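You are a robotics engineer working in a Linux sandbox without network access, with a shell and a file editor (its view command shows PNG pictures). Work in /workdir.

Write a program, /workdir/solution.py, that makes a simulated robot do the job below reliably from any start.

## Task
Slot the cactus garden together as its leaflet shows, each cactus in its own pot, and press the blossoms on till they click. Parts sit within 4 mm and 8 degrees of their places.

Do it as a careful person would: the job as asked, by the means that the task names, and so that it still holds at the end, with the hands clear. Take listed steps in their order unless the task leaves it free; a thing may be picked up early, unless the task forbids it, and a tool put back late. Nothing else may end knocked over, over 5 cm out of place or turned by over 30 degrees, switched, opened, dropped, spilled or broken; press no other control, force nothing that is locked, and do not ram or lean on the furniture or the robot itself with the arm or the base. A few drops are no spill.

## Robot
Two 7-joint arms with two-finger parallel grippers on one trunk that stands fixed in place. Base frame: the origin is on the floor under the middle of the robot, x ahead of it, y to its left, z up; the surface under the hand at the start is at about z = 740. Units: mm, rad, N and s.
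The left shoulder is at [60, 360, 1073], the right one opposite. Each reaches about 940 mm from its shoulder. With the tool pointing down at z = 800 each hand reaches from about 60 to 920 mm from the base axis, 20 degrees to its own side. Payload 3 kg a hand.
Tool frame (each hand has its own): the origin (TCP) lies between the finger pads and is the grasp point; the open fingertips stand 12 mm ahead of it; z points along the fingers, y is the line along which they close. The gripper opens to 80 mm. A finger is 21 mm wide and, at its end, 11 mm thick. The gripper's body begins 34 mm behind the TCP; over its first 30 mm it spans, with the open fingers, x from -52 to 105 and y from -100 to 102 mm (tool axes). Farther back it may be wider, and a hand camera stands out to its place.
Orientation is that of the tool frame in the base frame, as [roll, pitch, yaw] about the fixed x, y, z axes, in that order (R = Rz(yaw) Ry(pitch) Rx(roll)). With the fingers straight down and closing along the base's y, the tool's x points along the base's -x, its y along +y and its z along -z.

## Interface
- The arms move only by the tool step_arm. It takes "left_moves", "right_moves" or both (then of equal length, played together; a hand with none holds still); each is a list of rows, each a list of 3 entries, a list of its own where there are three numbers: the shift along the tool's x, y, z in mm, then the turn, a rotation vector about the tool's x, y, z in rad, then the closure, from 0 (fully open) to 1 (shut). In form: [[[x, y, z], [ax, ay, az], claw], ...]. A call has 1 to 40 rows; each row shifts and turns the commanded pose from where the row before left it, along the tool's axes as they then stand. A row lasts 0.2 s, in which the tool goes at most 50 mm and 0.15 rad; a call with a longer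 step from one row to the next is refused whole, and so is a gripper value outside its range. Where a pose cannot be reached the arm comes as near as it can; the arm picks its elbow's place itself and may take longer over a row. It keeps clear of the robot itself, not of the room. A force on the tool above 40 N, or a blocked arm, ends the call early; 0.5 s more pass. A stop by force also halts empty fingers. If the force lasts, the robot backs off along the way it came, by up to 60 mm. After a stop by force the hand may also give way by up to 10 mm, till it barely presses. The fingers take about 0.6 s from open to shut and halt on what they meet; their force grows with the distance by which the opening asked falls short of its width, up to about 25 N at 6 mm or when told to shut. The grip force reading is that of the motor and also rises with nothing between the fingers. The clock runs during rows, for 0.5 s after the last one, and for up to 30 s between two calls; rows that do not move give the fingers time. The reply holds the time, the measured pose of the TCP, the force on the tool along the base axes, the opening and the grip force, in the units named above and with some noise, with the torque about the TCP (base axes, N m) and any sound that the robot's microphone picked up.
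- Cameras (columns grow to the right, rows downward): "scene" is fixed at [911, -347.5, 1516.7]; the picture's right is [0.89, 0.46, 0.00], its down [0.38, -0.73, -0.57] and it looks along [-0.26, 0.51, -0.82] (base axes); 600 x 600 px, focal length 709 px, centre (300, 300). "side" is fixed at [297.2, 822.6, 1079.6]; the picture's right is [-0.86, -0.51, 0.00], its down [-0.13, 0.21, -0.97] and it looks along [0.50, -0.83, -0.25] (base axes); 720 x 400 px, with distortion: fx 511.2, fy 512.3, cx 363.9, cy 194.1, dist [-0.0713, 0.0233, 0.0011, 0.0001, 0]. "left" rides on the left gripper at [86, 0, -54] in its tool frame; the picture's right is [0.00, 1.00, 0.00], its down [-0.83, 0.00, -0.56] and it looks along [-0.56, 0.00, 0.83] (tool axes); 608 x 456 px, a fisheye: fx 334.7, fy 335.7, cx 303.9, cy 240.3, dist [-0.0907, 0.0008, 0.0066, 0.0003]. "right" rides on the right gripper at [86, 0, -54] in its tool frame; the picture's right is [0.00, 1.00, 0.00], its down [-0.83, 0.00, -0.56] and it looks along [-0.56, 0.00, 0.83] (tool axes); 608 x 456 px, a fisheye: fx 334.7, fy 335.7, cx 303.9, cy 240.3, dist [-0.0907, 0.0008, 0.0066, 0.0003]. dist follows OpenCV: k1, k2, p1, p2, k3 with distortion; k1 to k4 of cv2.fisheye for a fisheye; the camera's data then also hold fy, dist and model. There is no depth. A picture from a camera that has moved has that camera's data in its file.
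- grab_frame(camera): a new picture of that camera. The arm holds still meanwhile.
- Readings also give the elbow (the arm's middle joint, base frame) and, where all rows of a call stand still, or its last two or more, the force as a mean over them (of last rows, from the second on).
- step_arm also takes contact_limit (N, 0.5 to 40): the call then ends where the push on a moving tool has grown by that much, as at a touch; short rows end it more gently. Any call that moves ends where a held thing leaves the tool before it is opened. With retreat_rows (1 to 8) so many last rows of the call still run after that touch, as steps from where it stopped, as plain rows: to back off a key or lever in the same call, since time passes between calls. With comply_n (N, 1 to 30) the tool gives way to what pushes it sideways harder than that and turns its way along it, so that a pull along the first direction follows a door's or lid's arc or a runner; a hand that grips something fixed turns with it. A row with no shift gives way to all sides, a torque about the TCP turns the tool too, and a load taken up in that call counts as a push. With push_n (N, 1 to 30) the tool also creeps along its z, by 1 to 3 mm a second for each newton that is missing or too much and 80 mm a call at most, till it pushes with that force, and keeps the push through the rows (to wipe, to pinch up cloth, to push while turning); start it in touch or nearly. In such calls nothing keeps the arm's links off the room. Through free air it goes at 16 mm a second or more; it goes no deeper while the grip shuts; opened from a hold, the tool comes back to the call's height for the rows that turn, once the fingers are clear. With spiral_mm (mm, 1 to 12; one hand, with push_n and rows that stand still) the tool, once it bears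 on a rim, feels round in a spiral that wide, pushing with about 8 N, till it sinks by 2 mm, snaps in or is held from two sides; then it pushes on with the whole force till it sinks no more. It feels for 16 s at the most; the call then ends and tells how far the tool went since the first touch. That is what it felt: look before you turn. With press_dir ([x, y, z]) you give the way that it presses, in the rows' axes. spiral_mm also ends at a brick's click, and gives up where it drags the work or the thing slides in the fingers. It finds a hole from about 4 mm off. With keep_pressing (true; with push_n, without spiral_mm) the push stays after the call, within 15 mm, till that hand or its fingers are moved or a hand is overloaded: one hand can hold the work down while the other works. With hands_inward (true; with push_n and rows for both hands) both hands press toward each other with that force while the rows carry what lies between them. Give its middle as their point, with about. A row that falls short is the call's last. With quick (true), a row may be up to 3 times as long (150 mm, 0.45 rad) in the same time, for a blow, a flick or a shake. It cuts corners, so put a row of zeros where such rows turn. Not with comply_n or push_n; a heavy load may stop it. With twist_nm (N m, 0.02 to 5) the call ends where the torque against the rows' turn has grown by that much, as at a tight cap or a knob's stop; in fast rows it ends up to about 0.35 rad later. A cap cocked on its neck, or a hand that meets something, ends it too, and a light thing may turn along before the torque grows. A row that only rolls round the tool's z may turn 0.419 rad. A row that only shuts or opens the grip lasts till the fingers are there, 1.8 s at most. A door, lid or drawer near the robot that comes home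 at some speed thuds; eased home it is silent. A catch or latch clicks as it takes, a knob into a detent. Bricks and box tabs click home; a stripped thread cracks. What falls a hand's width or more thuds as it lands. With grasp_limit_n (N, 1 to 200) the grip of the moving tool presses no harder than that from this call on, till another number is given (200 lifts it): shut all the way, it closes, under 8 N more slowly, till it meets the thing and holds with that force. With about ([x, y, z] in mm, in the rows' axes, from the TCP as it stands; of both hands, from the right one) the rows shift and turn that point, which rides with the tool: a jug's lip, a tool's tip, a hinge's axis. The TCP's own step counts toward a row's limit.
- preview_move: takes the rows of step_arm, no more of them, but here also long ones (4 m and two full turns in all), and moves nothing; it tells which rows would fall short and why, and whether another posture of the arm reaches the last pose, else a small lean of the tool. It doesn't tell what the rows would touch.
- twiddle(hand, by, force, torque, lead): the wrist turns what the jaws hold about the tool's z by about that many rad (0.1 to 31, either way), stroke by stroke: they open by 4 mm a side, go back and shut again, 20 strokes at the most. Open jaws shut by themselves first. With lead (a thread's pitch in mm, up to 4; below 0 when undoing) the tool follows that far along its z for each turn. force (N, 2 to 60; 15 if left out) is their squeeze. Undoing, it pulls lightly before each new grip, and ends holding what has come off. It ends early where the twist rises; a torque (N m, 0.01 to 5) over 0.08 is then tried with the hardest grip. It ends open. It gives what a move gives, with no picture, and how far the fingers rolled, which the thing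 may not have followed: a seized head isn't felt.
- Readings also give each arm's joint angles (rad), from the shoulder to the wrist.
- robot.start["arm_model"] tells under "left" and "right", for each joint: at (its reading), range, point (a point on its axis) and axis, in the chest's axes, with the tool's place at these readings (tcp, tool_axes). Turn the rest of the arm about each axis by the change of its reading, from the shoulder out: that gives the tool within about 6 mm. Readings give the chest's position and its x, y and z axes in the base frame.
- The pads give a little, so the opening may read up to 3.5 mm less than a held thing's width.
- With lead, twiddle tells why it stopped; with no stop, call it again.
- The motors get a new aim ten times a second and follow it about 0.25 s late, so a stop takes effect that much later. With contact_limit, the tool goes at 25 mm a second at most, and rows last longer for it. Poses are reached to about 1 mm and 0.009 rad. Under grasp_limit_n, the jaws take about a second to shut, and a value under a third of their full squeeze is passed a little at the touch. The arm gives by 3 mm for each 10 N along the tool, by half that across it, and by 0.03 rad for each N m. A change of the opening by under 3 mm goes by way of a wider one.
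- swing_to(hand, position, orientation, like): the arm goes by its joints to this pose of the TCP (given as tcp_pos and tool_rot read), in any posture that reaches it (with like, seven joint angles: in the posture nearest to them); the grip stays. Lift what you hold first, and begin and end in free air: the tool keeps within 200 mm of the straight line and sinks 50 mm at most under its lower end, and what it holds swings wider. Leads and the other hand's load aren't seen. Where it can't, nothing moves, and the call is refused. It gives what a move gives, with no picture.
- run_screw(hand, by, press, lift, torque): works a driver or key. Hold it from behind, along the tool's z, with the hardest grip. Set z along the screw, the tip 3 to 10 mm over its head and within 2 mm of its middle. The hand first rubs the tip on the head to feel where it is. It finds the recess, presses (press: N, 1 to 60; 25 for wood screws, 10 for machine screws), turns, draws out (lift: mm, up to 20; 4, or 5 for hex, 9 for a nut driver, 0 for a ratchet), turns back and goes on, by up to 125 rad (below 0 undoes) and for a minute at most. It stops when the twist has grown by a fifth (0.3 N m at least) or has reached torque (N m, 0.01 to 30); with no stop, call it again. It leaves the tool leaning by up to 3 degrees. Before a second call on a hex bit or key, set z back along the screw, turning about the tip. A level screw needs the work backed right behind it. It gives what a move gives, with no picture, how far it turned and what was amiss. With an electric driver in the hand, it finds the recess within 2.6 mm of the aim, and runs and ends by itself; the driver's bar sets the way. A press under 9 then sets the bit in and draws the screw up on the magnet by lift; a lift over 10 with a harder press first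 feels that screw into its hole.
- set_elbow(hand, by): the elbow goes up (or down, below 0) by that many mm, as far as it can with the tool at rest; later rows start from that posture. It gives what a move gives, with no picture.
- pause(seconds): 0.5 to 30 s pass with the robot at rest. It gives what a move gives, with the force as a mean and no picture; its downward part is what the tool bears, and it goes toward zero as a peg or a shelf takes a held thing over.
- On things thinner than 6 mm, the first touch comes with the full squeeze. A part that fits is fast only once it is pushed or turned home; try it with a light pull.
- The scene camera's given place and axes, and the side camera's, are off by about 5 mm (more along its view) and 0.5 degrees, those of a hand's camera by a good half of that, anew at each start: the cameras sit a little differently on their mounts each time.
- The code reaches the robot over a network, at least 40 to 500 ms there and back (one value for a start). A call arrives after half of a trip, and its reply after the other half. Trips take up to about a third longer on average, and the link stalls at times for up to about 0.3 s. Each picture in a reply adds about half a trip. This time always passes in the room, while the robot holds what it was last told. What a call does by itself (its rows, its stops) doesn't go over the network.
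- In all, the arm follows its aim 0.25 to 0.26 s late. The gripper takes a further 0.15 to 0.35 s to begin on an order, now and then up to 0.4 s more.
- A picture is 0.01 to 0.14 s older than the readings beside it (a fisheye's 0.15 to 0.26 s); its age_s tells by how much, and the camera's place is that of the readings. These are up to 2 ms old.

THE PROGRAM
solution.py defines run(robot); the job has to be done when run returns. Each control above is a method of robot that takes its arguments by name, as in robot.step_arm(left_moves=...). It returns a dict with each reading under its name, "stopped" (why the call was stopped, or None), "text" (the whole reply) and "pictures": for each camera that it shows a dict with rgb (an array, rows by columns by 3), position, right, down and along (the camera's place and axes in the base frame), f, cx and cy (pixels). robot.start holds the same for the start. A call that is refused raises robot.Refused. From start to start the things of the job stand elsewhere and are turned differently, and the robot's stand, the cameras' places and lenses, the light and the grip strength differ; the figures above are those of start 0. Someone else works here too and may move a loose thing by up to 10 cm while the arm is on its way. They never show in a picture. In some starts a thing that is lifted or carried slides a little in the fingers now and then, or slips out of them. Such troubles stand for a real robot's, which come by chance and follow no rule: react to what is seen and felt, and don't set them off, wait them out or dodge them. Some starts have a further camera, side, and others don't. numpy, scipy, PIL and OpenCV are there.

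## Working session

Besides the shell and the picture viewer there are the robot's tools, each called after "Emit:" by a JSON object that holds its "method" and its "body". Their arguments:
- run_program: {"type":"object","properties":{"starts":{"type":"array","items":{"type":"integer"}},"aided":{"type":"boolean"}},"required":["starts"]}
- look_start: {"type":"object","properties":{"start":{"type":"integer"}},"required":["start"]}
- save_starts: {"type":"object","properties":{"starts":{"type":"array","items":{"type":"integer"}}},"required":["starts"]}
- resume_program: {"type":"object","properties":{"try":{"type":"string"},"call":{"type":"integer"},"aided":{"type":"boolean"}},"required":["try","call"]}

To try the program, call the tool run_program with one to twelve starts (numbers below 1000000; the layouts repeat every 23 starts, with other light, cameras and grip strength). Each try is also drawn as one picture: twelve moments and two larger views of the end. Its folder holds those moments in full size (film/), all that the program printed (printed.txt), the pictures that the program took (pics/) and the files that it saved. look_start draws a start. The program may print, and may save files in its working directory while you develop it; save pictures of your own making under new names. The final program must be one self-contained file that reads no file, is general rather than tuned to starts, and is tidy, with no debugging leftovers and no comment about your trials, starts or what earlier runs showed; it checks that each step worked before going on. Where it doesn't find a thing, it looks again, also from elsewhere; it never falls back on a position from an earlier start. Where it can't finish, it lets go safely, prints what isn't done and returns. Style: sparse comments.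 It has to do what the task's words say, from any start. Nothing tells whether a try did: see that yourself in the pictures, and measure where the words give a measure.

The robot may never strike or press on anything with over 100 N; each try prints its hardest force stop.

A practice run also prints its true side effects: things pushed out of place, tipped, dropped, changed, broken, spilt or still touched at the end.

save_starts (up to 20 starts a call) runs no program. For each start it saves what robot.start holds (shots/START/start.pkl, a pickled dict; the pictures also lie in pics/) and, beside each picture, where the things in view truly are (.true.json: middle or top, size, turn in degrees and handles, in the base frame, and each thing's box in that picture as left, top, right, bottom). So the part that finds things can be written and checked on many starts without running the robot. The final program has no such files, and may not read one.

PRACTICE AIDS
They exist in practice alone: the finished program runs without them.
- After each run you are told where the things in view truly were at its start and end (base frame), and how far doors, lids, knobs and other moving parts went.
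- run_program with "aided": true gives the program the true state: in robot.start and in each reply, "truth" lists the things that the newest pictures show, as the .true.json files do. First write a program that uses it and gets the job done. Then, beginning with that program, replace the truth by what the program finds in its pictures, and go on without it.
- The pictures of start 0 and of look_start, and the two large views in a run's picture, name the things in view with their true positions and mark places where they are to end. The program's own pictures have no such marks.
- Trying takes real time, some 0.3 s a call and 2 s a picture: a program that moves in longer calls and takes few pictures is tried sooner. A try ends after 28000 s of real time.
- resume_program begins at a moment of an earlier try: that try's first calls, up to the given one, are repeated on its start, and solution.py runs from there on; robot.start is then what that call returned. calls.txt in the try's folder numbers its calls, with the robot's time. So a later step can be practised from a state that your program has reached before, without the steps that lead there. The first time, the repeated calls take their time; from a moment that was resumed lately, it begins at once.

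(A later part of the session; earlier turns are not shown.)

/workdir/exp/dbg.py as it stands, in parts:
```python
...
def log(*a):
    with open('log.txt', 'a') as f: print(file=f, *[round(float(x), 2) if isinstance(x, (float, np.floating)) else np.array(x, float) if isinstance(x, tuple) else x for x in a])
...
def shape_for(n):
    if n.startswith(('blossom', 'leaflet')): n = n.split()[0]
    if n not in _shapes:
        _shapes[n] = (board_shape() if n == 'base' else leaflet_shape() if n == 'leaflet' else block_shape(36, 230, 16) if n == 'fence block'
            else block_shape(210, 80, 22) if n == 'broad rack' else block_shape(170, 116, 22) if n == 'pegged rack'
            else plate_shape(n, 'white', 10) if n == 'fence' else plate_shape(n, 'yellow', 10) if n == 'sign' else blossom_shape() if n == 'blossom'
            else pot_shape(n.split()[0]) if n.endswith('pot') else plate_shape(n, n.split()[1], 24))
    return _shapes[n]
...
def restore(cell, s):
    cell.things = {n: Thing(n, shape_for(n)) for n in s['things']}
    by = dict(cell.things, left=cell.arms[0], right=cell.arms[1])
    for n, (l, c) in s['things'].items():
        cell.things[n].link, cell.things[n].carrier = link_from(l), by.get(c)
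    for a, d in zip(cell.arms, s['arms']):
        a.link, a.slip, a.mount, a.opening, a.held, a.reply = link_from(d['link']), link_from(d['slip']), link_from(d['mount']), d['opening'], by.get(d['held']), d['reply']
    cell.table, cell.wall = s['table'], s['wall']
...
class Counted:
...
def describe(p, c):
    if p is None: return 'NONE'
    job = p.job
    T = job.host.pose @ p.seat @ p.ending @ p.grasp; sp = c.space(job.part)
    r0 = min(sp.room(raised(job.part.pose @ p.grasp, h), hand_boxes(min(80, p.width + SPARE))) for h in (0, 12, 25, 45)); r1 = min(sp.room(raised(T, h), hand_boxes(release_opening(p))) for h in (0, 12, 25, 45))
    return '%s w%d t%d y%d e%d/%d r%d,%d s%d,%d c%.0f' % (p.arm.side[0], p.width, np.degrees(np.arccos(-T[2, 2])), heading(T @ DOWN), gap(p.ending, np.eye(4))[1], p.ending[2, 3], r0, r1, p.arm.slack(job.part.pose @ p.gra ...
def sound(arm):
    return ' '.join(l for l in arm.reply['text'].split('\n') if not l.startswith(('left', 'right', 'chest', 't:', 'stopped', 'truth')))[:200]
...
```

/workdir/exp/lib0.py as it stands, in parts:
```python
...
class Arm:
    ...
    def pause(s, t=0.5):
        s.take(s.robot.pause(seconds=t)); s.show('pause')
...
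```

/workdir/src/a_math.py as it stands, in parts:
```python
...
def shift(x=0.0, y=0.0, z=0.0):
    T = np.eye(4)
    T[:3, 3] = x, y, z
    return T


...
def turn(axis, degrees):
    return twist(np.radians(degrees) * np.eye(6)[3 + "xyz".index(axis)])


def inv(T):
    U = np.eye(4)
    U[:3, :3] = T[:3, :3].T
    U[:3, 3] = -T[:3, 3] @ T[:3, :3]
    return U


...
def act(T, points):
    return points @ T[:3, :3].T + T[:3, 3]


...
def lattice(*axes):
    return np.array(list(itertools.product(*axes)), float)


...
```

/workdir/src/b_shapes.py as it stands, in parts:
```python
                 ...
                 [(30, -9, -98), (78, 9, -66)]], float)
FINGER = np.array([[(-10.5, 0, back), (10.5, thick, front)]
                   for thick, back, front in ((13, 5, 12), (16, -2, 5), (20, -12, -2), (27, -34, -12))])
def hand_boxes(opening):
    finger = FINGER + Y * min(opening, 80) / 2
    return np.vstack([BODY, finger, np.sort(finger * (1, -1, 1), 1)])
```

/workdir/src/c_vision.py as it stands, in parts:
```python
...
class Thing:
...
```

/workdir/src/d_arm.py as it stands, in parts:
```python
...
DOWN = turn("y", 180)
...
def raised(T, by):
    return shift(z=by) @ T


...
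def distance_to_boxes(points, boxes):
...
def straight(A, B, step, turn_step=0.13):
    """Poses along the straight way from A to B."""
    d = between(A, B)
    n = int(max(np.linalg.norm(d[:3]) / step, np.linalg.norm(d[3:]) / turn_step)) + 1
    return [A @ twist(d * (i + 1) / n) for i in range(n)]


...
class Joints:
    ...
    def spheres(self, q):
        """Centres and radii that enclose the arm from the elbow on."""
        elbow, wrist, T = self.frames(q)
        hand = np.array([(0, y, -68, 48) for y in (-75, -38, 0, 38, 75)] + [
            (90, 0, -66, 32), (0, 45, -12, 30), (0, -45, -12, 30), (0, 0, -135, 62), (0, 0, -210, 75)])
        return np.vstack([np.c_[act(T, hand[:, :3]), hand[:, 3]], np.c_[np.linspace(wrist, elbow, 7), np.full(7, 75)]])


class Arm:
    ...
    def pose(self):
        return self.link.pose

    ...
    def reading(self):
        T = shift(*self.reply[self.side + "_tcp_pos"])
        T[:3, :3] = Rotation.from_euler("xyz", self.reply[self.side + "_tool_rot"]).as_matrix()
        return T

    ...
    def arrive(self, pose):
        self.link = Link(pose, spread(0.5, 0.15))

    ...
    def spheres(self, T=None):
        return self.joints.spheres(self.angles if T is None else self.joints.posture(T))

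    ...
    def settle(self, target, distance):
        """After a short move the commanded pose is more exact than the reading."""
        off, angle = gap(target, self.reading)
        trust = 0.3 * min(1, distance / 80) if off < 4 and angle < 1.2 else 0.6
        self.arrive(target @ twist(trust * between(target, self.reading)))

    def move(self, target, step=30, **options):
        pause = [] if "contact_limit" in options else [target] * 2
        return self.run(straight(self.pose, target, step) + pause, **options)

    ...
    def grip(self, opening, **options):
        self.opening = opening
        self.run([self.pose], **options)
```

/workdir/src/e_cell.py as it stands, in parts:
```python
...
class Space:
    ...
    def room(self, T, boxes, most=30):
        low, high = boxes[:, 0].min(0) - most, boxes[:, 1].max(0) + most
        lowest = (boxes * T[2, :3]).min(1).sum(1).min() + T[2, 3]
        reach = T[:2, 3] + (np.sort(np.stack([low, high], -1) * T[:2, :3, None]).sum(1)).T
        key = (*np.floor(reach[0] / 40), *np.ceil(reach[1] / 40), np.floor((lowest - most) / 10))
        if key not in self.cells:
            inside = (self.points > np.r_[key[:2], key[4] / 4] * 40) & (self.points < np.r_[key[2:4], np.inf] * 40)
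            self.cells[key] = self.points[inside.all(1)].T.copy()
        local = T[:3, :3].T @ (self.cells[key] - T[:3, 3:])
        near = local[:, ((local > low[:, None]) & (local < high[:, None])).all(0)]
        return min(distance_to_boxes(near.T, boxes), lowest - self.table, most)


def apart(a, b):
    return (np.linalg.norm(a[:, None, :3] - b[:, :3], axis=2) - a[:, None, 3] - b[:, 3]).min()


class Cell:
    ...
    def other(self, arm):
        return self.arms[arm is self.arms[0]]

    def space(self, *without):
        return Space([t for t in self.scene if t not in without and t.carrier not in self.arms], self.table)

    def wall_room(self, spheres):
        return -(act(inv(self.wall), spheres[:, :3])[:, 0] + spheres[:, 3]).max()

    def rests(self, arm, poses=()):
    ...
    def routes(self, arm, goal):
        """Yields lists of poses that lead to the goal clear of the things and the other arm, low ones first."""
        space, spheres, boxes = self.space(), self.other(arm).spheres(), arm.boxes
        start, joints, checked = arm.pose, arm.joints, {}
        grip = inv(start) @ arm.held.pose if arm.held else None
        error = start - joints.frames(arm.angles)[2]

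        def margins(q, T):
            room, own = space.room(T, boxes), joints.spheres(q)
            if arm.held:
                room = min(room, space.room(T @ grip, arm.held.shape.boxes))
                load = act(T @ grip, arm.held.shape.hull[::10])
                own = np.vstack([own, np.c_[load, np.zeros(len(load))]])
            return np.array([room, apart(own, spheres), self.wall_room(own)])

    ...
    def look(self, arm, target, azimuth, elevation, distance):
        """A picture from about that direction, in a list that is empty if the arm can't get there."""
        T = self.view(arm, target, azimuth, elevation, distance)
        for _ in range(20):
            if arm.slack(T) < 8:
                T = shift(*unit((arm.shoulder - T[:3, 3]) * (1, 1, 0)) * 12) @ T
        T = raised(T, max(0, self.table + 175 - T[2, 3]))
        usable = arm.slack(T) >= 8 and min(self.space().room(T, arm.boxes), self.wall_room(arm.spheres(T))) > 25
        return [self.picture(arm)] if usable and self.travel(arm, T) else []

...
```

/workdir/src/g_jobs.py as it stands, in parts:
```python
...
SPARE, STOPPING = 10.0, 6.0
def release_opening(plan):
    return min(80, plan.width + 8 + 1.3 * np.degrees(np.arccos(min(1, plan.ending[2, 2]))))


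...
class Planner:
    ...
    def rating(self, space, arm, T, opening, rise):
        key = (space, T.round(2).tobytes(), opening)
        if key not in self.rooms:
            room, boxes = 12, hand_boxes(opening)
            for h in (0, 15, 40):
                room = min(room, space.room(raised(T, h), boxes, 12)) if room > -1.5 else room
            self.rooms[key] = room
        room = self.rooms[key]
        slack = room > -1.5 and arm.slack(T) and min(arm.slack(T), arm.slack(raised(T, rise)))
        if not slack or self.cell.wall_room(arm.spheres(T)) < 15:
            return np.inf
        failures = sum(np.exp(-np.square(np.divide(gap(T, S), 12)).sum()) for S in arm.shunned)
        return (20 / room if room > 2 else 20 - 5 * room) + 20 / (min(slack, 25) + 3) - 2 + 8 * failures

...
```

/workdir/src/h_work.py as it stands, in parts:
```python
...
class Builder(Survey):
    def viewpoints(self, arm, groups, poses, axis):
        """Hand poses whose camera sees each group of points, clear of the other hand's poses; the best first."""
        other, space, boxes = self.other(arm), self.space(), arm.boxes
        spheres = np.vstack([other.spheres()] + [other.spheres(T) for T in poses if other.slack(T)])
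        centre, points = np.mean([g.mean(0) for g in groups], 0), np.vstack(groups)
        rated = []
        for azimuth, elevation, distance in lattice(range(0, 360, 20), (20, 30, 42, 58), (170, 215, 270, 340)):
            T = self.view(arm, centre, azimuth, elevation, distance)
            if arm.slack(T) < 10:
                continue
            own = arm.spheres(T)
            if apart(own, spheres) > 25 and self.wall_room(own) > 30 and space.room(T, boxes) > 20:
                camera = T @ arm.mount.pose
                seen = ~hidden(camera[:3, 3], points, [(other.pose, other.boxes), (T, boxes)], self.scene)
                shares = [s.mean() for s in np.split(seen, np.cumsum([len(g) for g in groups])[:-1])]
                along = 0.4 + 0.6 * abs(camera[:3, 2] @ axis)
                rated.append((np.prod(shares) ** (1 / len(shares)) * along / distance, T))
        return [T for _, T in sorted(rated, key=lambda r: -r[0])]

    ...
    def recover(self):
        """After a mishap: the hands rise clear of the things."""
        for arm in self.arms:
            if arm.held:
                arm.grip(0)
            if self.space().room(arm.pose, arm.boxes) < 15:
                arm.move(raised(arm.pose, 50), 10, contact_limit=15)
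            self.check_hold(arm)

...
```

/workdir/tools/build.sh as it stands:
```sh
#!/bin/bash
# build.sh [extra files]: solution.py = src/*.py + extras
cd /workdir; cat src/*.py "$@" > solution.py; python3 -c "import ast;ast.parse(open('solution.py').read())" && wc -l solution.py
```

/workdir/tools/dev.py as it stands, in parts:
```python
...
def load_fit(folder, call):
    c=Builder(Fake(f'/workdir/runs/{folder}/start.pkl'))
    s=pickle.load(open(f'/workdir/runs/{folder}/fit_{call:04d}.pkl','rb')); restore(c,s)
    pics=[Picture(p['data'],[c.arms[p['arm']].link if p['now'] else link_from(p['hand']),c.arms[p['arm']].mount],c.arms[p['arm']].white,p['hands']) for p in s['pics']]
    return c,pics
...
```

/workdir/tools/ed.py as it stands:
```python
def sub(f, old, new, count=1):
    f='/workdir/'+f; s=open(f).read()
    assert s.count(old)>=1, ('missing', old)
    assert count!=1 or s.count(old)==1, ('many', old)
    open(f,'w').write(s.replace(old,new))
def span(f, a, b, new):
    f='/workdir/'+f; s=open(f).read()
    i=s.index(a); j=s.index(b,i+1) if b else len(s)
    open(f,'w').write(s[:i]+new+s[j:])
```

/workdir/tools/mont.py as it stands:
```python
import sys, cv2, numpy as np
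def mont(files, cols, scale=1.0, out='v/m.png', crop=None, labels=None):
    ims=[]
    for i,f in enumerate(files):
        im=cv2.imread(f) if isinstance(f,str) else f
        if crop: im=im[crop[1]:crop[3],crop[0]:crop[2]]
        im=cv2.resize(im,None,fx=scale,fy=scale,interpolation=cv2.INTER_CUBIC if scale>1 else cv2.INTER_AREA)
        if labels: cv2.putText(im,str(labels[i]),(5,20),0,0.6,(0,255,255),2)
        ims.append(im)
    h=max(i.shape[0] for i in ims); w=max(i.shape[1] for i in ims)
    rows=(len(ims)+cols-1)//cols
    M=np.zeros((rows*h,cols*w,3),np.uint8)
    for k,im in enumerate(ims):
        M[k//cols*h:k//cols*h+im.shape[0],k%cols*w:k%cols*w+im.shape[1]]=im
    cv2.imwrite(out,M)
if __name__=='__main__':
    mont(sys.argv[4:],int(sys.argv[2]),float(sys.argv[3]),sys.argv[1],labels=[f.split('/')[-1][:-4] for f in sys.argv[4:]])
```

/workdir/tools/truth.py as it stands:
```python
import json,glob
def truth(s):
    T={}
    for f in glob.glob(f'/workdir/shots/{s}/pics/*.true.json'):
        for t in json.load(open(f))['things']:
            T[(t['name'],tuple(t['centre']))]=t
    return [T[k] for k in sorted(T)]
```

View /workdir/v/a.png

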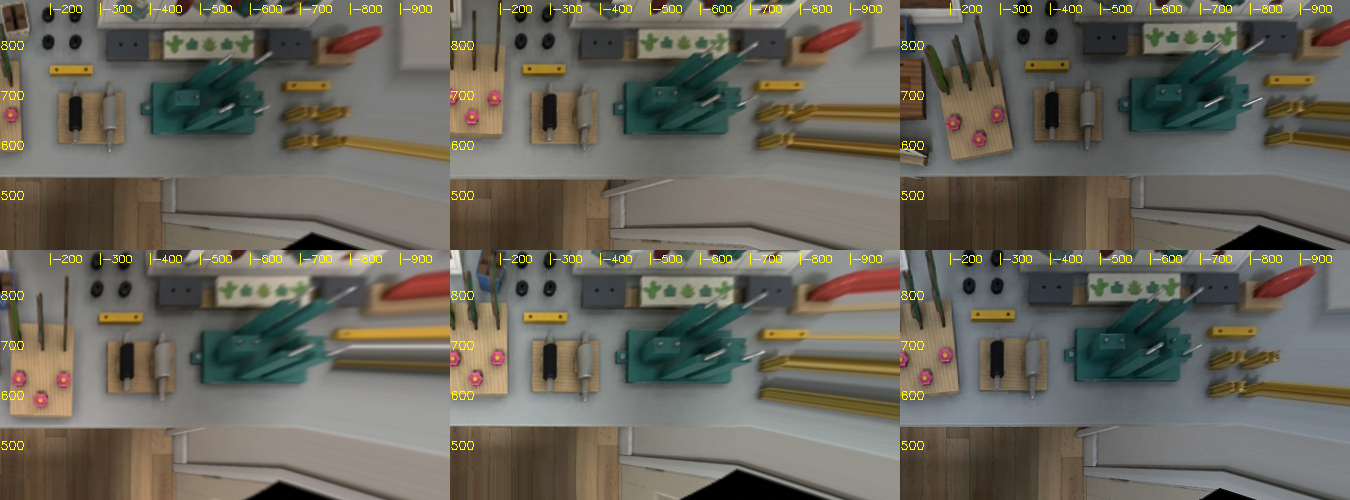

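```bash
cd /workdir; cat > exp/e7.py <<'E'
def run(robot):
    c = Builder(Counted(robot)); a = c.arms[0]
    def swing(T):
        a.reply = a.robot.swing_to(hand='left', position=T[:3, 3].tolist(), orientation=Rotation.from_matrix(T[:3, :3]).as_euler('xyz').tolist())
        a.settle(T, 100)
    def touch(d):
        start = a.pose
        a.move(shift(*d) @ start, 3, contact_limit=2.5)
        hit = bool(a.reply['stopped']); r = a.reading[:3, 3].copy(); f = a.force
        a.reply = a.robot.pause(seconds=0.5); r = (r + a.reading[:3, 3]) / 2
        return hit, r, f
    a.grip(0)
    for x in (600, 690):
        swing(shift(x, 480, 900) @ DOWN); a.move(shift(x, 480, 757) @ DOWN); a.move(shift(x, 330, 757) @ DOWN, 10)
        a.move(shift(x, 480, 757) @ DOWN); a.move(shift(x, 480, 900) @ DOWN)
    a.move(shift(570, 420, 770) @ DOWN); h, r, f = touch((0, 0, -30)); top = r[2] - 12; log('top', h, top)
    a.move(shift(570, 420, 770) @ DOWN); a.move(shift(515, 420, 770) @ DOWN); a.move(shift(515, 420, 742) @ DOWN); h, r, f = touch((35, 0, 0)); x0 = r[0] + 10.5; log('front', h, x0)
    a.move(shift(515, 420, 742) @ DOWN); R = turn('z', 90) @ DOWN
    a.move(shift(515, 480, 780) @ DOWN); a.move(shift(570, 475, 780) @ R); a.move(shift(570, 475, 742) @ R); h, r, f = touch((0, -35, 0)); y0 = r[1] - 10.5; log('left', h, y0)
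    a.move(shift(570, 480, 742) @ R); a.move(shift(500, 480, 900) @ R)
    for name, R, side in (('+x', turn('y', 90), 1), ('-x', turn('y', 90) @ turn('z', 180), -1)):
        try:
            swing(shift(x0 + 45, y0 + 20, 920) @ R)
        except robot.Refused as e:
            log(name, str(e)); continue
        for y in (14, 22, 28, 36, 44, 52, 64, 85):
            out, high = [], 122
            for z in (42, 52, 62, 75, 90, 105, 135):
                a.move(shift(a.pose[0, 3], a.pose[1, 3], top + high) @ R)
                a.move(shift(x0 + z, y0 + y, top + high) @ R)
                h, r, f = touch((0, 0, 16 - high)); out.append(r[2] - top if h else -1)
                if y > 30 or side < 0: high = 80
            a.move(shift(a.pose[0, 3], a.pose[1, 3], top + 122) @ R)
            log(name, 'y', y, np.array(out).round())
        a.move(shift(x0 + 45, y0 + 20, 950) @ R)
    R = turn('z', 180) @ DOWN
    swing(shift(x0 - 40, y0 - 30, 900) @ R)
    out = []
    for d in (28, 36, 45, 55, 65, 75, 85, 95, 103, 110):
        a.move(shift(x0 - d, y0 - 30, 740) @ R); h, r, f = touch((0, 0, -110)); out.append(r[2] - top if h else 0)
        a.move(shift(x0 - d, y0 - 30, 740) @ R)
    log('front of +x', np.array(out).round())
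E
tools/build.sh exp/dbg.py exp/e7.py
```

```text
1730 solution.py
```

Emit:
{"method": "run_program", "body": {"starts": [0], "aided": true}}

```text
start 0: the program ran to its end; ended at 1040 s after 536 calls; force stops 1, the hardest at 40 N; side effects: none; picture: runs/021_start0/film.png
truly, at the start (base frame, mm): garden base middle [705.0, 135.0, 748.0], turned -90.0 degrees; picket fence middle [616.0, 134.0, 780.0], turned -90.0 degrees; yellow sign middle [590.0, 358.0, 768.0], turned -80.0 degrees; blue pot middle [807.0, 73.0, 756.0], turned -85.0 degrees; broad round cactus half middle [638.0, 367.0, 789.0], turned -80.0 degrees; pegged round cactus half middle [730.0, -37.0, 793.0], turned 2.0 degrees; orange pot middle [804.0, 232.0, 756.0], turned -100.0 degrees; broad tall cactus half middle [766.0, 389.0, 801.0], turned -80.0 degrees; pegged tall cactus half middle [733.0, -118.0, 806.0], turned 2.0 degrees; cream pot middle [843.0, -128.0, 756.0], turned 11.0 degrees; broad paddle cactus half middle [702.0, 378.0, 793.0], turned -80.0 degrees; pegged paddle cactus half middle [732.0, -79.0, 796.0], turned 2.0 degrees; pink blossom middle [655.0, -41.0, 769.0], turned 2.0 degrees; pink blossom middle [658.0, -121.0, 769.0], turned 2.0 degrees; pink blossom middle [620.0, -83.0, 769.0], turned 2.0 degrees; fence block middle [616.0, 134.0, 748.0], turned -90.0 degrees
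truly, at the end (base frame, mm): garden base middle [716.0, 58.0, 748.0], turned -82.0 degrees; picket fence middle [615.0, 56.0, 780.0], turned -89.0 degrees; yellow sign middle [612.0, 223.0, 768.0], turned -82.0 degrees; blue pot middle [807.0, 73.0, 756.0], turned -85.0 degrees; broad round cactus half middle [662.0, 223.0, 793.0], turned -82.0 degrees; pegged round cactus half middle [738.0, -91.0, 793.0], turned 8.0 degrees; orange pot middle [808.0, 180.0, 756.0], turned -82.0 degrees; broad tall cactus half middle [791.0, 249.0, 801.0], turned -82.0 degrees; pegged tall cactus half middle [751.0, -174.0, 806.0], turned 8.0 degrees; cream pot middle [843.0, -128.0, 756.0], turned 11.0 degrees; broad paddle cactus half middle [728.0, 233.0, 796.0], turned -82.0 degrees; pegged paddle cactus half middle [744.0, -132.0, 796.0], turned 8.0 degrees; pink blossom middle [664.0, -104.0, 769.0], turned 8.0 degrees; pink blossom middle [675.0, -181.0, 769.0], turned 8.0 degrees; pink blossom middle [633.0, -146.0, 769.0], turned 7.0 degrees; slotted block middle [701.0, 237.0, 751.0], turned -82.0 degrees
```

```bash
cd /workdir; cat runs/021_start0/log.txt | cut -c1-200
```

```text
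top True 740.05
front True 549.4
left True 454.5
+x y 14 [39. 48. 52. 55. 54. 56. 53.]
+x y 22 [40. 47. 53. 54. 53. 54. 55.]
+x y 28 [37. 48. 50. 53. 54. 54. 54.]
+x y 36 [41. 47. 51. 55. 55. 54. 55.]
+x y 44 [40. 46. 51. 54. 53. 55. 54.]
+x y 52 [41. 47. 52. 54. 54. 55. 53.]
+x y 64 [39. 45. 50. 53. 55. 53. 54.]
+x y 85 [31. 37. 42. 46. 45. 45. 45.]
-x y 14 [32. 52. 52. 53. 52. 55. 56.]
-x y 22 [31. 42. 49. 51. 53. 55. 55.]
-x y 28 [33. 43. 48. 52. 53. 54. 55.]
-x y 36 [34. 42. 48. 52. 54. 52. 54.]
-x y 44 [32. 42. 47. 51. 54. 53. 55.]
-x y 52 [33. 41. 48. 52. 53. 53. 54.]
-x y 64 [32. 41. 47. 52. 52. 52. 54.]
-x y 85 [32. 32. 38. 41. 43. 43. 43.]
front of +x [-33. -44. -50. -50. -49. -48. -49. -50. -61.   0.]
```

```bash
cd /workdir; export OMP_NUM_THREADS=1 OPENBLAS_NUM_THREADS=1; grep -B1 "above 40\|40 N\|force on the tool" runs/021_start0/replies.txt | cut -c1-330 | head -4; python - <<'E'
exec(open('/workdir/tools/ed.py').read())
span('src/b_shapes.py','BODY = ','FINGER = ','''BODY = np.array([[(-32, -103, -105), (32, 103, -33)], [(-40, -40, -270), (40, 40, -105)],
                 [(-53, -19, -85), (-30, 19, -45)], [(70, -22, -84), (110, 22, -48)],
                 [(30, -12, -98), (78, 12, -49)]], float)
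BULGE, CORES = 54.0, np.array([[(0, -51, -87), (0, 51, -87)], [(0, 0, -270), (0, 0, -87)]], float)
''')
sub('src/e_cell.py','''lowest - self.table, most)

''','''lowest - self.table, most)

    def hand_room(self, T, opening, most=30):
        return self.room(T, CORES, self.room(T, hand_boxes(opening), most) + BULGE) - BULGE

''')
sub('src/e_cell.py','space, spheres, boxes = self.space(), self.other(arm).spheres(), arm.boxes','space, spheres = self.space(), self.other(arm).spheres()')
sub('src/e_cell.py','space.room(T, boxes), joints','space.hand_room(T, arm.width), joints')
sub('src/e_cell.py','self.space().room(T, arm.boxes)','self.space().hand_room(T, arm.width)')
sub('src/h_work.py','space.room(T, boxes) > 20','space.hand_room(T, arm.width) > 20')
sub('src/h_work.py','self.space().room(arm.pose, arm.boxes)','self.space().hand_room(arm.pose, arm.width)')
sub('src/g_jobs.py','''            room, boxes = 12, hand_boxes(opening)
            for h in (0, 15, 40):
                room = min(room, space.room(raised(T, h), boxes, 12)) if room > -1.5 else room
''','''            room = 12
            for h in (0, 15, 40):
                room = space.hand_room(raised(T, h), opening, room) if room > 0 else room
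''')
sub('src/g_jobs.py','slack = room > -1.5 and','slack = room > 0 and')
sub('src/e_cell.py','''        return -(act(inv(self.wall), spheres[:, :3])[:, 0] + spheres[:, 3]).max()
''','''        """An arm's distance from the wall and, for its wrist and forearm, from the leaflets."""
        wrist = spheres[spheres[:, 3] > 70, :3]
        sheets = [distance_to_boxes(act(inv(t.pose), wrist), t.shape.boxes) - 55 for t in self.scene if t.name == "leaflet"]
        return min(sheets + [-(act(inv(self.wall), spheres[:, :3])[:, 0] + spheres[:, 3]).max()])
''')
sub('src/d_arm.py','''[(0, y, -68, 48) for y in (-75, -38, 0, 38, 75)] + [''','''[(0, y, -85, 58) for y in (-60, -20, 20, 60)] + [(0, 80, -55, 42), (0, -80, -55, 42)] + [''')
sub('exp/dbg.py','sp.room(raised(job.part.pose @ p.grasp, h), hand_boxes(min(80, p.width + SPARE)))','sp.hand_room(raised(job.part.pose @ p.grasp, h), p.width + SPARE)')
sub('exp/dbg.py','sp.room(raised(T, h), hand_boxes(release_opening(p)))','sp.hand_room(raised(T, h), release_opening(p))')
sub('exp/dbg.py',"if n.startswith(('blossom', 'leaflet')): n = n.split()[0]","if n.startswith(('blossom', 'leaflet')): n = n.split()[0]")
sub('exp/dbg.py',"cell.things = {n: Thing(n, shape_for(n)) for n in s['things']}","cell.things = {n: Thing('leaflet' if n.startswith('leaflet') else n, shape_for(n)) for n in s['things']}")
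E
(python /tmp/t5.py 0 1 2 3 4 5 6 7 8 9 10 11 > /tmp/o1.txt 2>&1 &) ; python /tmp/t5.py 12 13 14 15 16 17 18 19 20 21 22 > /tmp/o2.txt 2>&1; sleep 20; cat /tmp/o1.txt /tmp/o2.txt
```

```text
5 step_arm L n=7 {}
   t: 10.1 | left_tcp_pos: [600.7, 354.1, 759.2] | left_tool_rot: [-3.14, -0.001, 3.138] | left_force: [-1.2, 0.4, 4.3] | left_torque: [-0.19, -0.1, -0.02] | left_gripper_width: 13.9 | left_finger_force: 0.7 | left_joint angles: [-0.033, 0.567, 0.038, 2.21, -0.045, 0.367, 0.038] | left_elbow: [297.5, 365.8, 1293.3] | right_tcp_p
6 step_arm L n=9 {}
   t: 12.6 | left_tcp_pos: [600.6, 480.7, 898.1] | left_tool_rot: [3.141, 0.0, 3.138] | left_force: [-0.1, 0.5, 0.1] | left_mean force: [-0.09, 0.15, 0.44] | left_torque: [0.0, 0.0, 0.01] | left_gripper_width: 0.0 | left_finger_force: 0.1 | left_joint angles: [-0.232, 0.265, 0.012, 2.211, -0.002, 0.663, -0.222] | left_elbow: [21
0 24s PRE c: r w45 t8 y39 e0/0 r4,5 s8,22 c23 @[-36 -68  16]/-50 | cream pot: l w53 t23 y1 e9/3 r10,5 s41,39 c11
1 33s PRE o: l w67 t21 y-150 e0/0 r3,12 s33,38 c17 @[-36   0  16]/-15 | blue pot: r w53 t8 y0 e0/0 r1,2 s18,19 c19 | cream pot: l w53 t9 y0 e4/2 r2,3 s11,42 c20
2 29s PRE b: r w67 t45 y-45 e0/0 r6,9 s32,8 c30 @[-36  68  16]/0 | PRE o: l w67 t8 y134 e0/0 r6,8 s19,23 c15 @[-36 -14  16]/0 | blue pot: l w53 t13 y0 e13/5 r5,3 s54,44 c16 | cream pot: r w53 t8 y0 e0/0 r2,11 s5,52 c12
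3 20s PRE b: l w67 t37 y-48 e0/0 r7,13 s23,20 c17 @[-36  82  16]/0 | sign: l w66 t51 y177 e0/0 r4,1 s21,29 c17
4 26s PRE o: l w67 t37 y45 e0/0 r3,11 s15,28 c20 @[-36   0  16]/0 | cream pot: r w53 t9 y1 e4/2 r2,4 s3,53 c18 | blue pot: r w53 t0 y1 e0/0 r9,3 s16,28 c8 | sign: r w66 t53 y-179 e0/0 r4,1 s22,39 c16
5 24s PRE b: l w67 t37 y112 e0/0 r6,6 s25,52 c19 @[-36  82  16]/-29 | PRE o: l w60 t15 y-150 e0/0 r3,15 s9,42 c18 @[-36 -14  16]/15 | cream pot: l w53 t8 y0 e0/0 r2,11 s11,38 c13
6 19s PRE b: l w67 t29 y-29 e0/0 r6,17 s19,38 c16 @[-36  68  16]/15 | cream pot: l w53 t8 y1 e9/3 r9,8 s15,49 c9 | sign: l w66 t51 y-179 e0/0 r4,1 s41,25 c17
7 31s PRE c: r w53 t15 y-164 e0/0 r10,14 s12,36 c20 @[-36 -68  16]/15 | blue pot: r w53 t8 y0 e9/3 r7,10 s12,30 c11 | cream pot: r w53 t13 y1 e13/5 r14,8 s37,43 c9 | orange pot: l w53 t15 y-179 e0/0 r0,10 s17,46 c20 | sign: l w66 t53 y-179 e0/0 r4,1 s23,19 c17
8 23s PRE b: r w60 t0 y16 e0/0 r5,14 s4,34 c16 @[-36  68  16]/0 | PRE c: r w53 t15 y-164 e0/0 r10,18 s13,36 c17 @[-36 -68  16]/15 | cream pot: l w53 t22 y-178 e4/2 r12,5 s44,38 c9
9 21s PRE b: r w67 t37 y-44 e0/0 r7,13 s33,25 c17 @[-36  68  16]/0 | PRE o: l w53 t8 y1 e0/0 r7,5 s20,47 c12 @[-36 -14  16]/0 | cream pot: r w53 t8 y1 e0/0 r2,11 s15,54 c9 | blossom 1: r w22 t15 y90 e0/0 r2,9 s55,53 c11
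10 16s blue pot: r w53 t0 y45 e0/0 r5,7 s4,36 c9 | cream pot: r w53 t23 y-133 e9/3 r9,8 s53,28 c11 | sign: r w66 t51 y-135 e0/0 r4,1 s51,32 c17
11 22s PRE b: r w55 t8 y-140 e0/0 r4,12 s15,26 c18 @[-36  68  16]/-29 | PRE o: l w67 t8 y-50 e0/0 r3,8 s21,32 c19 @[-36 -14  16]/89 | cream pot: l w53 t9 y2 e4/2 r2,4 s2,29 c21
12 20s PRE c: l w53 t15 y150 e0/0 r11,11 s17,17 c20 @[-36 -68  16]/-29 | cream pot: l w53 t13 y0 e13/5 r9,4 s31,37 c12
13 28s PRE o: l w67 t29 y24 e0/0 r5,12 s35,28 c16 @[-36   0  16]/-15 | PRE c: r w56 t22 y-80 e0/0 r12,8 s24,37 c19 @[-36 -82  16]/89 | blue pot: r w53 t15 y1 e13/5 r8,3 s21,28 c16 | cream pot: l w53 t8 y-178 e9/3 r8,6 s40,34 c9 | sign: r w66 t53 y-178 e0/0 r4,1 s24,18 c17
14 22s PRE b: r w51 t7 y-167 e0/0 r8,14 s16,23 c16 @[-36  68  16]/89 | cream pot: l w53 t13 y-1 e13/5 r5,8 s6,43 c14 | sign: l w66 t53 y178 e0/0 r3,2 s28,31 c16
15 24s PRE b: r w67 t8 y-162 e0/0 r4,12 s23,25 c16 @[-36  68  16]/-15 | PRE o: l w53 t8 y3 e0/0 r8,4 s16,48 c14 @[-36 -14  16]/0 | cream pot: r w53 t8 y3 e0/0 r1,3 s3,52 c23 | sign: l w66 t51 y-177 e0/0 r4,1 s15,22 c18
16 32s PRE b: r w67 t15 y-157 e0/0 r6,12 s23,36 c27 @[-36  68  16]/-15 | PRE o: l w58 t0 y-29 e0/0 r6,10 s11,51 c14 @[-36 -14  16]/-15 | blue pot: l w53 t15 y179 e13/5 r3,3 s34,53 c19 | cream pot: l w53 t8 y0 e0/0 r2,11 s13,44 c11 | sign: r w66 t53 y180 e0/0 r4,1 s20,45 c17
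17 28s PRE o: l w66 t45 y37 e0/0 r4,12 s36,28 c17 @[-36  14  16]/-15 | blue pot: NONE
18 25s PRE c: r w53 t15 y179 e0/0 r10,18 s13,40 c13 @[-36 -68  16]/0 | blue pot: r w53 t13 y179 e13/5 r7,1 s5,26 c23 | orange pot: l w53 t0 y-1 e0/0 r5,11 s4,37 c8 | sign: r w66 t53 y179 e0/0 r4,1 s42,17 c17
19 33s PRE b: r w48 t8 y170 e0/0 r9,6 s25,26 c22 @[-36  68  16]/89 | PRE c: l w53 t8 y178 e0/0 r14,14 s11,40 c16 @[-36 -68  16]/0 | blue pot: l w53 t13 y-2 e13/5 r8,5 s57,51 c12 | orange pot: NONE | sign: r w66 t53 y178 e0/0 r4,1 s7,46 c17
20 28s cream pot: r w53 t8 y0 e0/0 r1,13 s10,51 c14 | blue pot: r w53 t15 y0 e13/5 r7,6 s28,35 c12 | orange pot: NONE | sign: r w66 t53 y180 e0/0 r4,1 s36,17 c16
21 20s PRE b: l w56 t22 y155 e0/0 r9,17 s15,26 c22 @[-36  68  16]/-29 | blue pot: l w53 t13 y178 e13/5 r14,7 s58,52 c9
22 17s PRE c: r w53 t15 y176 e0/0 r10,18 s13,44 c12 @[-36 -68  16]/0 | orange pot: NONE | sign: r w66 t53 y176 e0/0 r4,1 s36,21 c17
```

```bash
cd /workdir; cat > exp/e8.py <<'E'
def run(robot):
    c = Builder(Counted(robot)); a = c.arms[0]
    def pot():
        a.robot.grab_frame(camera='scene'); r = a.robot.grab_frame(camera='left')
        t = c.robot.seen['cream pot'] if not [t for t in r['truth'] if t['name'] == 'cream pot'] else [t for t in r['truth'] if t['name'] == 'cream pot'][0]
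        return np.array(t['centre']), t['yaw'], t['tilt']
    a.grip(0); sign = 1
    for name, R, push, off, vel in (('vertical', np.eye(4), 3, 0, 4), ('vertical', np.eye(4), 6, 0, 4), ('roll20', turn('x', 20), 3, 0, 4), ('roll20', turn('x', 20), 3, 0, 4),
                               ('pitch30', turn('y', -30), 3, 0, 4), ('pitch30', turn('y', -30), 3, 0, 4), ('pitch30 off', turn('y', -30), 2, -10, 4), ('across', turn('y', -30) @ turn('z', 90), 3, 0, 4), ('across', turn('y', -30) @ turn('z', 90), 1.5, 0, 2)):
        p, yaw, tilt = pot()
        O = R @ DOWN
        corners = act(O, lattice((-9, 9), (-9, 9), [12])); low = corners[corners[:, 2] < corners[:, 2].min() + 0.5].mean(0)
        T = shift(*(p + (off, 0, 16) - low)) @ O
        if not a.swing(raised(T, 70)): continue
        a.move(raised(T, 8)); a.move(raised(T, -6), 1.5, contact_limit=2)
        z = a.reading[2, 3] - T[2, 3]; start = a.reading
        a.run([a.pose] * 2 + straight(a.pose, shift(0, 50 * sign) @ a.pose, vel), push_n=push, press_dir=(-a.pose[2, :3]).tolist())
        f = a.force; end = a.reading; txt = sound(a)
        a.arrive(a.reading); a.move(raised(a.pose, 60))
        q, yaw2, tilt2 = pot()
        log(name, push, 'touch', z, 'hand', (end - start)[:3, 3], 'pot', q - p, yaw2 - yaw, tilt2, 'f', f, txt)
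        sign = -1 if q[1] > 50 else 1
E
tools/build.sh exp/dbg.py exp/e8.py; python - <<'E'
exec(open('/workdir/tools/dev.py').read())
c,pics=load_fit('020_start19',max(int(f[-8:-4]) for f in glob.glob('/workdir/runs/020_start19/fit_007*.pkl')))
fs=sorted(glob.glob('/workdir/runs/020_start19/pics/*left.png')); print(fs[-8:])
ims=[np.clip(cv2.imread(f)*1.5,0,255).astype(np.uint8) for f in fs[-5:-3]]
mont(ims,2,1,'/workdir/v/a.png')
E
```

```text
1717 solution.py
['/workdir/runs/020_start19/pics/067_left.png', '/workdir/runs/020_start19/pics/074_left.png', '/workdir/runs/020_start19/pics/083_left.png', '/workdir/runs/020_start19/pics/089_left.png', '/workdir/runs/020_start19/pics/097_left.png', '/workdir/runs/020_start19/pics/102_left.png', '/workdir/runs/020_start19/pics/105_left.png', '/workdir/runs/020_start19/pics/107_left.png']
```

Emit:
{"method": "run_program", "body": {"starts": [19], "aided": true}}

```text
start 19: the program crashed; ended at 2 s after 3 calls; force stops 0; side effects: none; picture: runs/022_start19/film.png
truly, at the start (base frame, mm): garden base middle [703.0, 61.0, 748.0], turned -92.0 degrees; picket fence middle [608.0, 85.0, 780.0], turned -90.0 degrees; yellow sign middle [610.0, 287.0, 768.0], turned -97.0 degrees; blue pot middle [830.0, -179.0, 756.0], turned -160.0 degrees; broad round cactus half middle [660.0, 281.0, 789.0], turned -97.0 degrees; pegged round cactus half middle [715.0, -128.0, 793.0], turned -2.0 degrees; orange pot middle [807.0, 179.0, 756.0], turned -86.0 degrees; broad tall cactus half middle [789.0, 266.0, 801.0], turned -97.0 degrees; pegged tall cactus half middle [711.0, -209.0, 806.0], turned -2.0 degrees; cream pot middle [806.0, 46.0, 756.0], turned -79.0 degrees; broad paddle cactus half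 middle [724.0, 273.0, 793.0], turned -97.0 degrees; pegged paddle cactus half middle [713.0, -170.0, 796.0], turned -2.0 degrees; pink blossom middle [640.0, -127.0, 769.0], turned -2.0 degrees; pink blossom middle [636.0, -207.0, 769.0], turned -2.0 degrees; pink blossom middle [601.0, -165.0, 769.0], turned -2.0 degrees; black roller middle [665.0, -294.0, 761.0], turned -90.0 degrees
truly, at the end (base frame, mm): garden base middle [703.0, 61.0, 748.0], turned -92.0 degrees; picket fence middle [608.0, 85.0, 780.0], turned -90.0 degrees; yellow sign middle [610.0, 287.0, 768.0], turned -97.0 degrees; blue pot middle [830.0, -179.0, 756.0], turned -160.0 degrees; broad round cactus half middle [660.0, 281.0, 789.0], turned -97.0 degrees; pegged round cactus half middle [715.0, -128.0, 793.0], turned -2.0 degrees; orange pot middle [807.0, 179.0, 756.0], turned -86.0 degrees; broad tall cactus half middle [789.0, 266.0, 801.0], turned -97.0 degrees; pegged tall cactus half middle [711.0, -209.0, 806.0], turned -2.0 degrees; cream pot middle [806.0, 46.0, 756.0], turned -79.0 degrees; broad paddle cactus half middle [724.0, 273.0, 793.0], turned -97.0 degrees; pegged paddle cactus half middle [713.0, -170.0, 796.0], turned -2.0 degrees; pink blossom middle [640.0, -127.0, 769.0], turned -2.0 degrees; pink blossom middle [636.0, -207.0, 769.0], turned -2.0 degrees; pink blossom middle [601.0, -165.0, 769.0], turned -2.0 degrees; black roller middle [665.0, -294.0, 761.0], turned -90.0 degrees
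Traceback (most recent call last):
  File "solution.py", line 1709, in run
    if not a.swing(raised(T, 70)): continue
           ~~~~~~~^^^^^^^^^^^^^^^
  File "solution.py", line 802, in swing
    like=(self.joints.posture(target) * self.joints.mirror).tolist())
          ~~~~~~~~~~~~~~~~~~~~~~~~~~~~^~~~~~~~~~~~~~~~~~~~
TypeError: unsupported operand type(s) for *: 'NoneType' and 'float'
```

```bash
cd /workdir; cat runs/022_start19/log.txt | cut -c1-260
```

```text
cat: runs/022_start19/log.txt: No such file or directory
```

View /workdir/v/a.png

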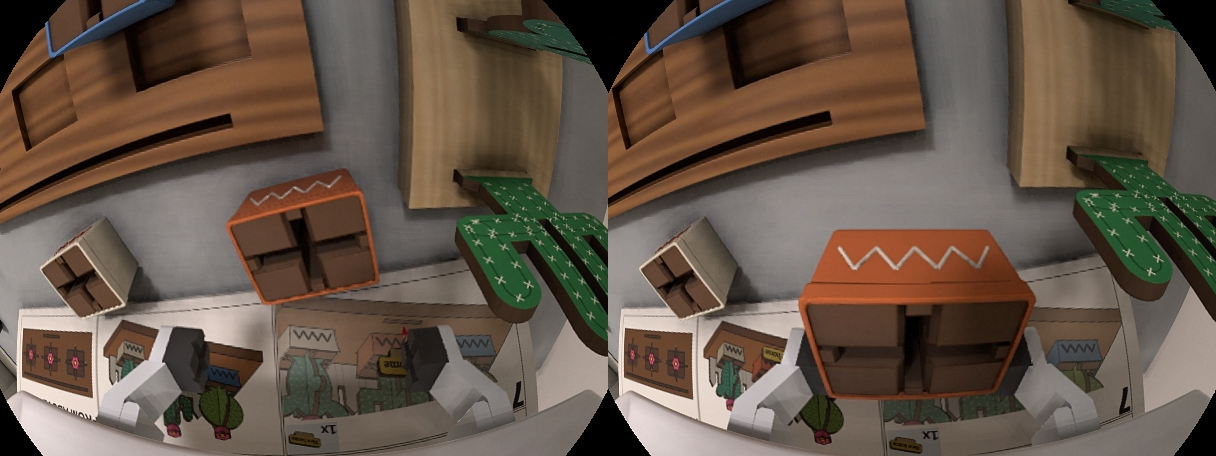

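```bash
cd /workdir; sed -i "s/cream pot/orange pot/g; s/a.grip(0); sign = 1/a.grip(0); sign = -1/; s/sign = -1 if q\[1\] > 50 else 1/sign = -1 if q[1] > 200 else 1/; s/if not a.swing(raised(T, 70)): continue/if not a.slack(raised(T, 70)) or not a.swing(raised(T, 70)): continue/" exp/e8.py; tools/build.sh exp/dbg.py exp/e8.py
```

```text
1717 solution.py
```

Emit:
{"method": "run_program", "body": {"starts": [0], "aided": true}}

```text
start 0: the program ran to its end; ended at 102 s after 82 calls; force stops 1, the hardest at 40 N; side effects: none; picture: runs/023_start0/film.png
truly, at the start (base frame, mm): garden base middle [705.0, 135.0, 748.0], turned -90.0 degrees; picket fence middle [616.0, 134.0, 780.0], turned -90.0 degrees; yellow sign middle [590.0, 358.0, 768.0], turned -80.0 degrees; blue pot middle [807.0, 73.0, 756.0], turned -85.0 degrees; broad round cactus half middle [638.0, 367.0, 789.0], turned -80.0 degrees; pegged round cactus half middle [730.0, -37.0, 793.0], turned 2.0 degrees; orange pot middle [804.0, 232.0, 756.0], turned -100.0 degrees; broad tall cactus half middle [766.0, 389.0, 801.0], turned -80.0 degrees; pegged tall cactus half middle [733.0, -118.0, 806.0], turned 2.0 degrees; cream pot middle [843.0, -128.0, 756.0], turned 11.0 degrees; broad paddle cactus half middle [702.0, 378.0, 793.0], turned -80.0 degrees; pegged paddle cactus half middle [732.0, -79.0, 796.0], turned 2.0 degrees; pink blossom middle [655.0, -41.0, 769.0], turned 2.0 degrees; pink blossom middle [658.0, -121.0, 769.0], turned 2.0 degrees; pink blossom middle [620.0, -83.0, 769.0], turned 2.0 degrees; fence block middle [616.0, 134.0, 748.0], turned -90.0 degrees
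truly, at the end (base frame, mm): garden base middle [705.0, 135.0, 748.0], turned -90.0 degrees; picket fence middle [616.0, 134.0, 780.0], turned -90.0 degrees; yellow sign middle [590.0, 358.0, 768.0], turned -80.0 degrees; blue pot middle [807.0, 73.0, 756.0], turned -85.0 degrees; broad round cactus half middle [638.0, 367.0, 789.0], turned -80.0 degrees; pegged round cactus half middle [730.0, -37.0, 793.0], turned 2.0 degrees; orange pot middle [803.0, 197.0, 756.0], turned -90.0 degrees; broad tall cactus half middle [766.0, 389.0, 801.0], turned -80.0 degrees; pegged tall cactus half middle [733.0, -118.0, 806.0], turned 2.0 degrees; cream pot middle [843.0, -128.0, 756.0], turned 11.0 degrees; broad paddle cactus half middle [702.0, 378.0, 793.0], turned -80.0 degrees; pegged paddle cactus half middle [732.0, -79.0, 796.0], turned 2.0 degrees; pink blossom middle [655.0, -41.0, 769.0], turned 2.0 degrees; pink blossom middle [658.0, -121.0, 769.0], turned 2.0 degrees; pink blossom middle [620.0, -83.0, 769.0], turned 2.0 degrees; cactus garden leaflet middle [943.0, 135.0, 873.0], turned -90.0 degrees
```

```bash
cd /workdir; cat runs/023_start0/log.txt | cut -c1-260
```

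```text
vertical 3 touch 0.1 hand [  0.2 -48.7   0. ] pot [  1. -33.   0.] 1.0 0 f [0.9 1.6 4.1] 
vertical 6 touch 0.1 hand [ 0.1 48.1  0.3] pot [ 0. 47.  0.] 0.0 0 f [ 0.1 -2.3  6.1] 
roll20 3 touch -1.55 hand [  0.5 -50.1   0.6] pot [  0. -50.   0.] 3.0 0 f [ 0.3 -0.6  3.3] 
roll20 3 touch -1.35 hand [-0.1 49.   0.2] pot [-1. 50.  0.] 0.0 0 f [ 0.  -1.1  3.2] 
pitch30 3 touch -3.49 hand [ -0.7 -44.1   0.9] pot [  0. -44.   0.] 6.0 0 f [0.3 0.6 0.5] stops so far: 1, the hardest at 40 N
pitch30 3 touch -2.19 hand [ -0.3 -48.6  -2.7] pot [  0. -48.   0.] 0.0 0 f [-0.6  0.8  2.7] stops so far: 1, the hardest at 40 N
pitch30 off 2 touch 0.51 hand [ 0.9 49.3 -0.8] pot [ 0. 48.  0.] -2.0 0 f [ 0.8 -1.9  1.3] stops so far: 1, the hardest at 40 N
across 3 touch -2.19 hand [  1.  -50.8  -0.3] pot [ -1. -44.   0.] 2.0 0 f [-0.3  1.5  2.6] stops so far: 1, the hardest at 40 N
across 1.5 touch -1.99 hand [ 0.4 48.5 -1.1] pot [ 0. 39.  0.] 0.0 0 f [ 0.  -0.8  1.8] stops so far: 1, the hardest at 40 N
```

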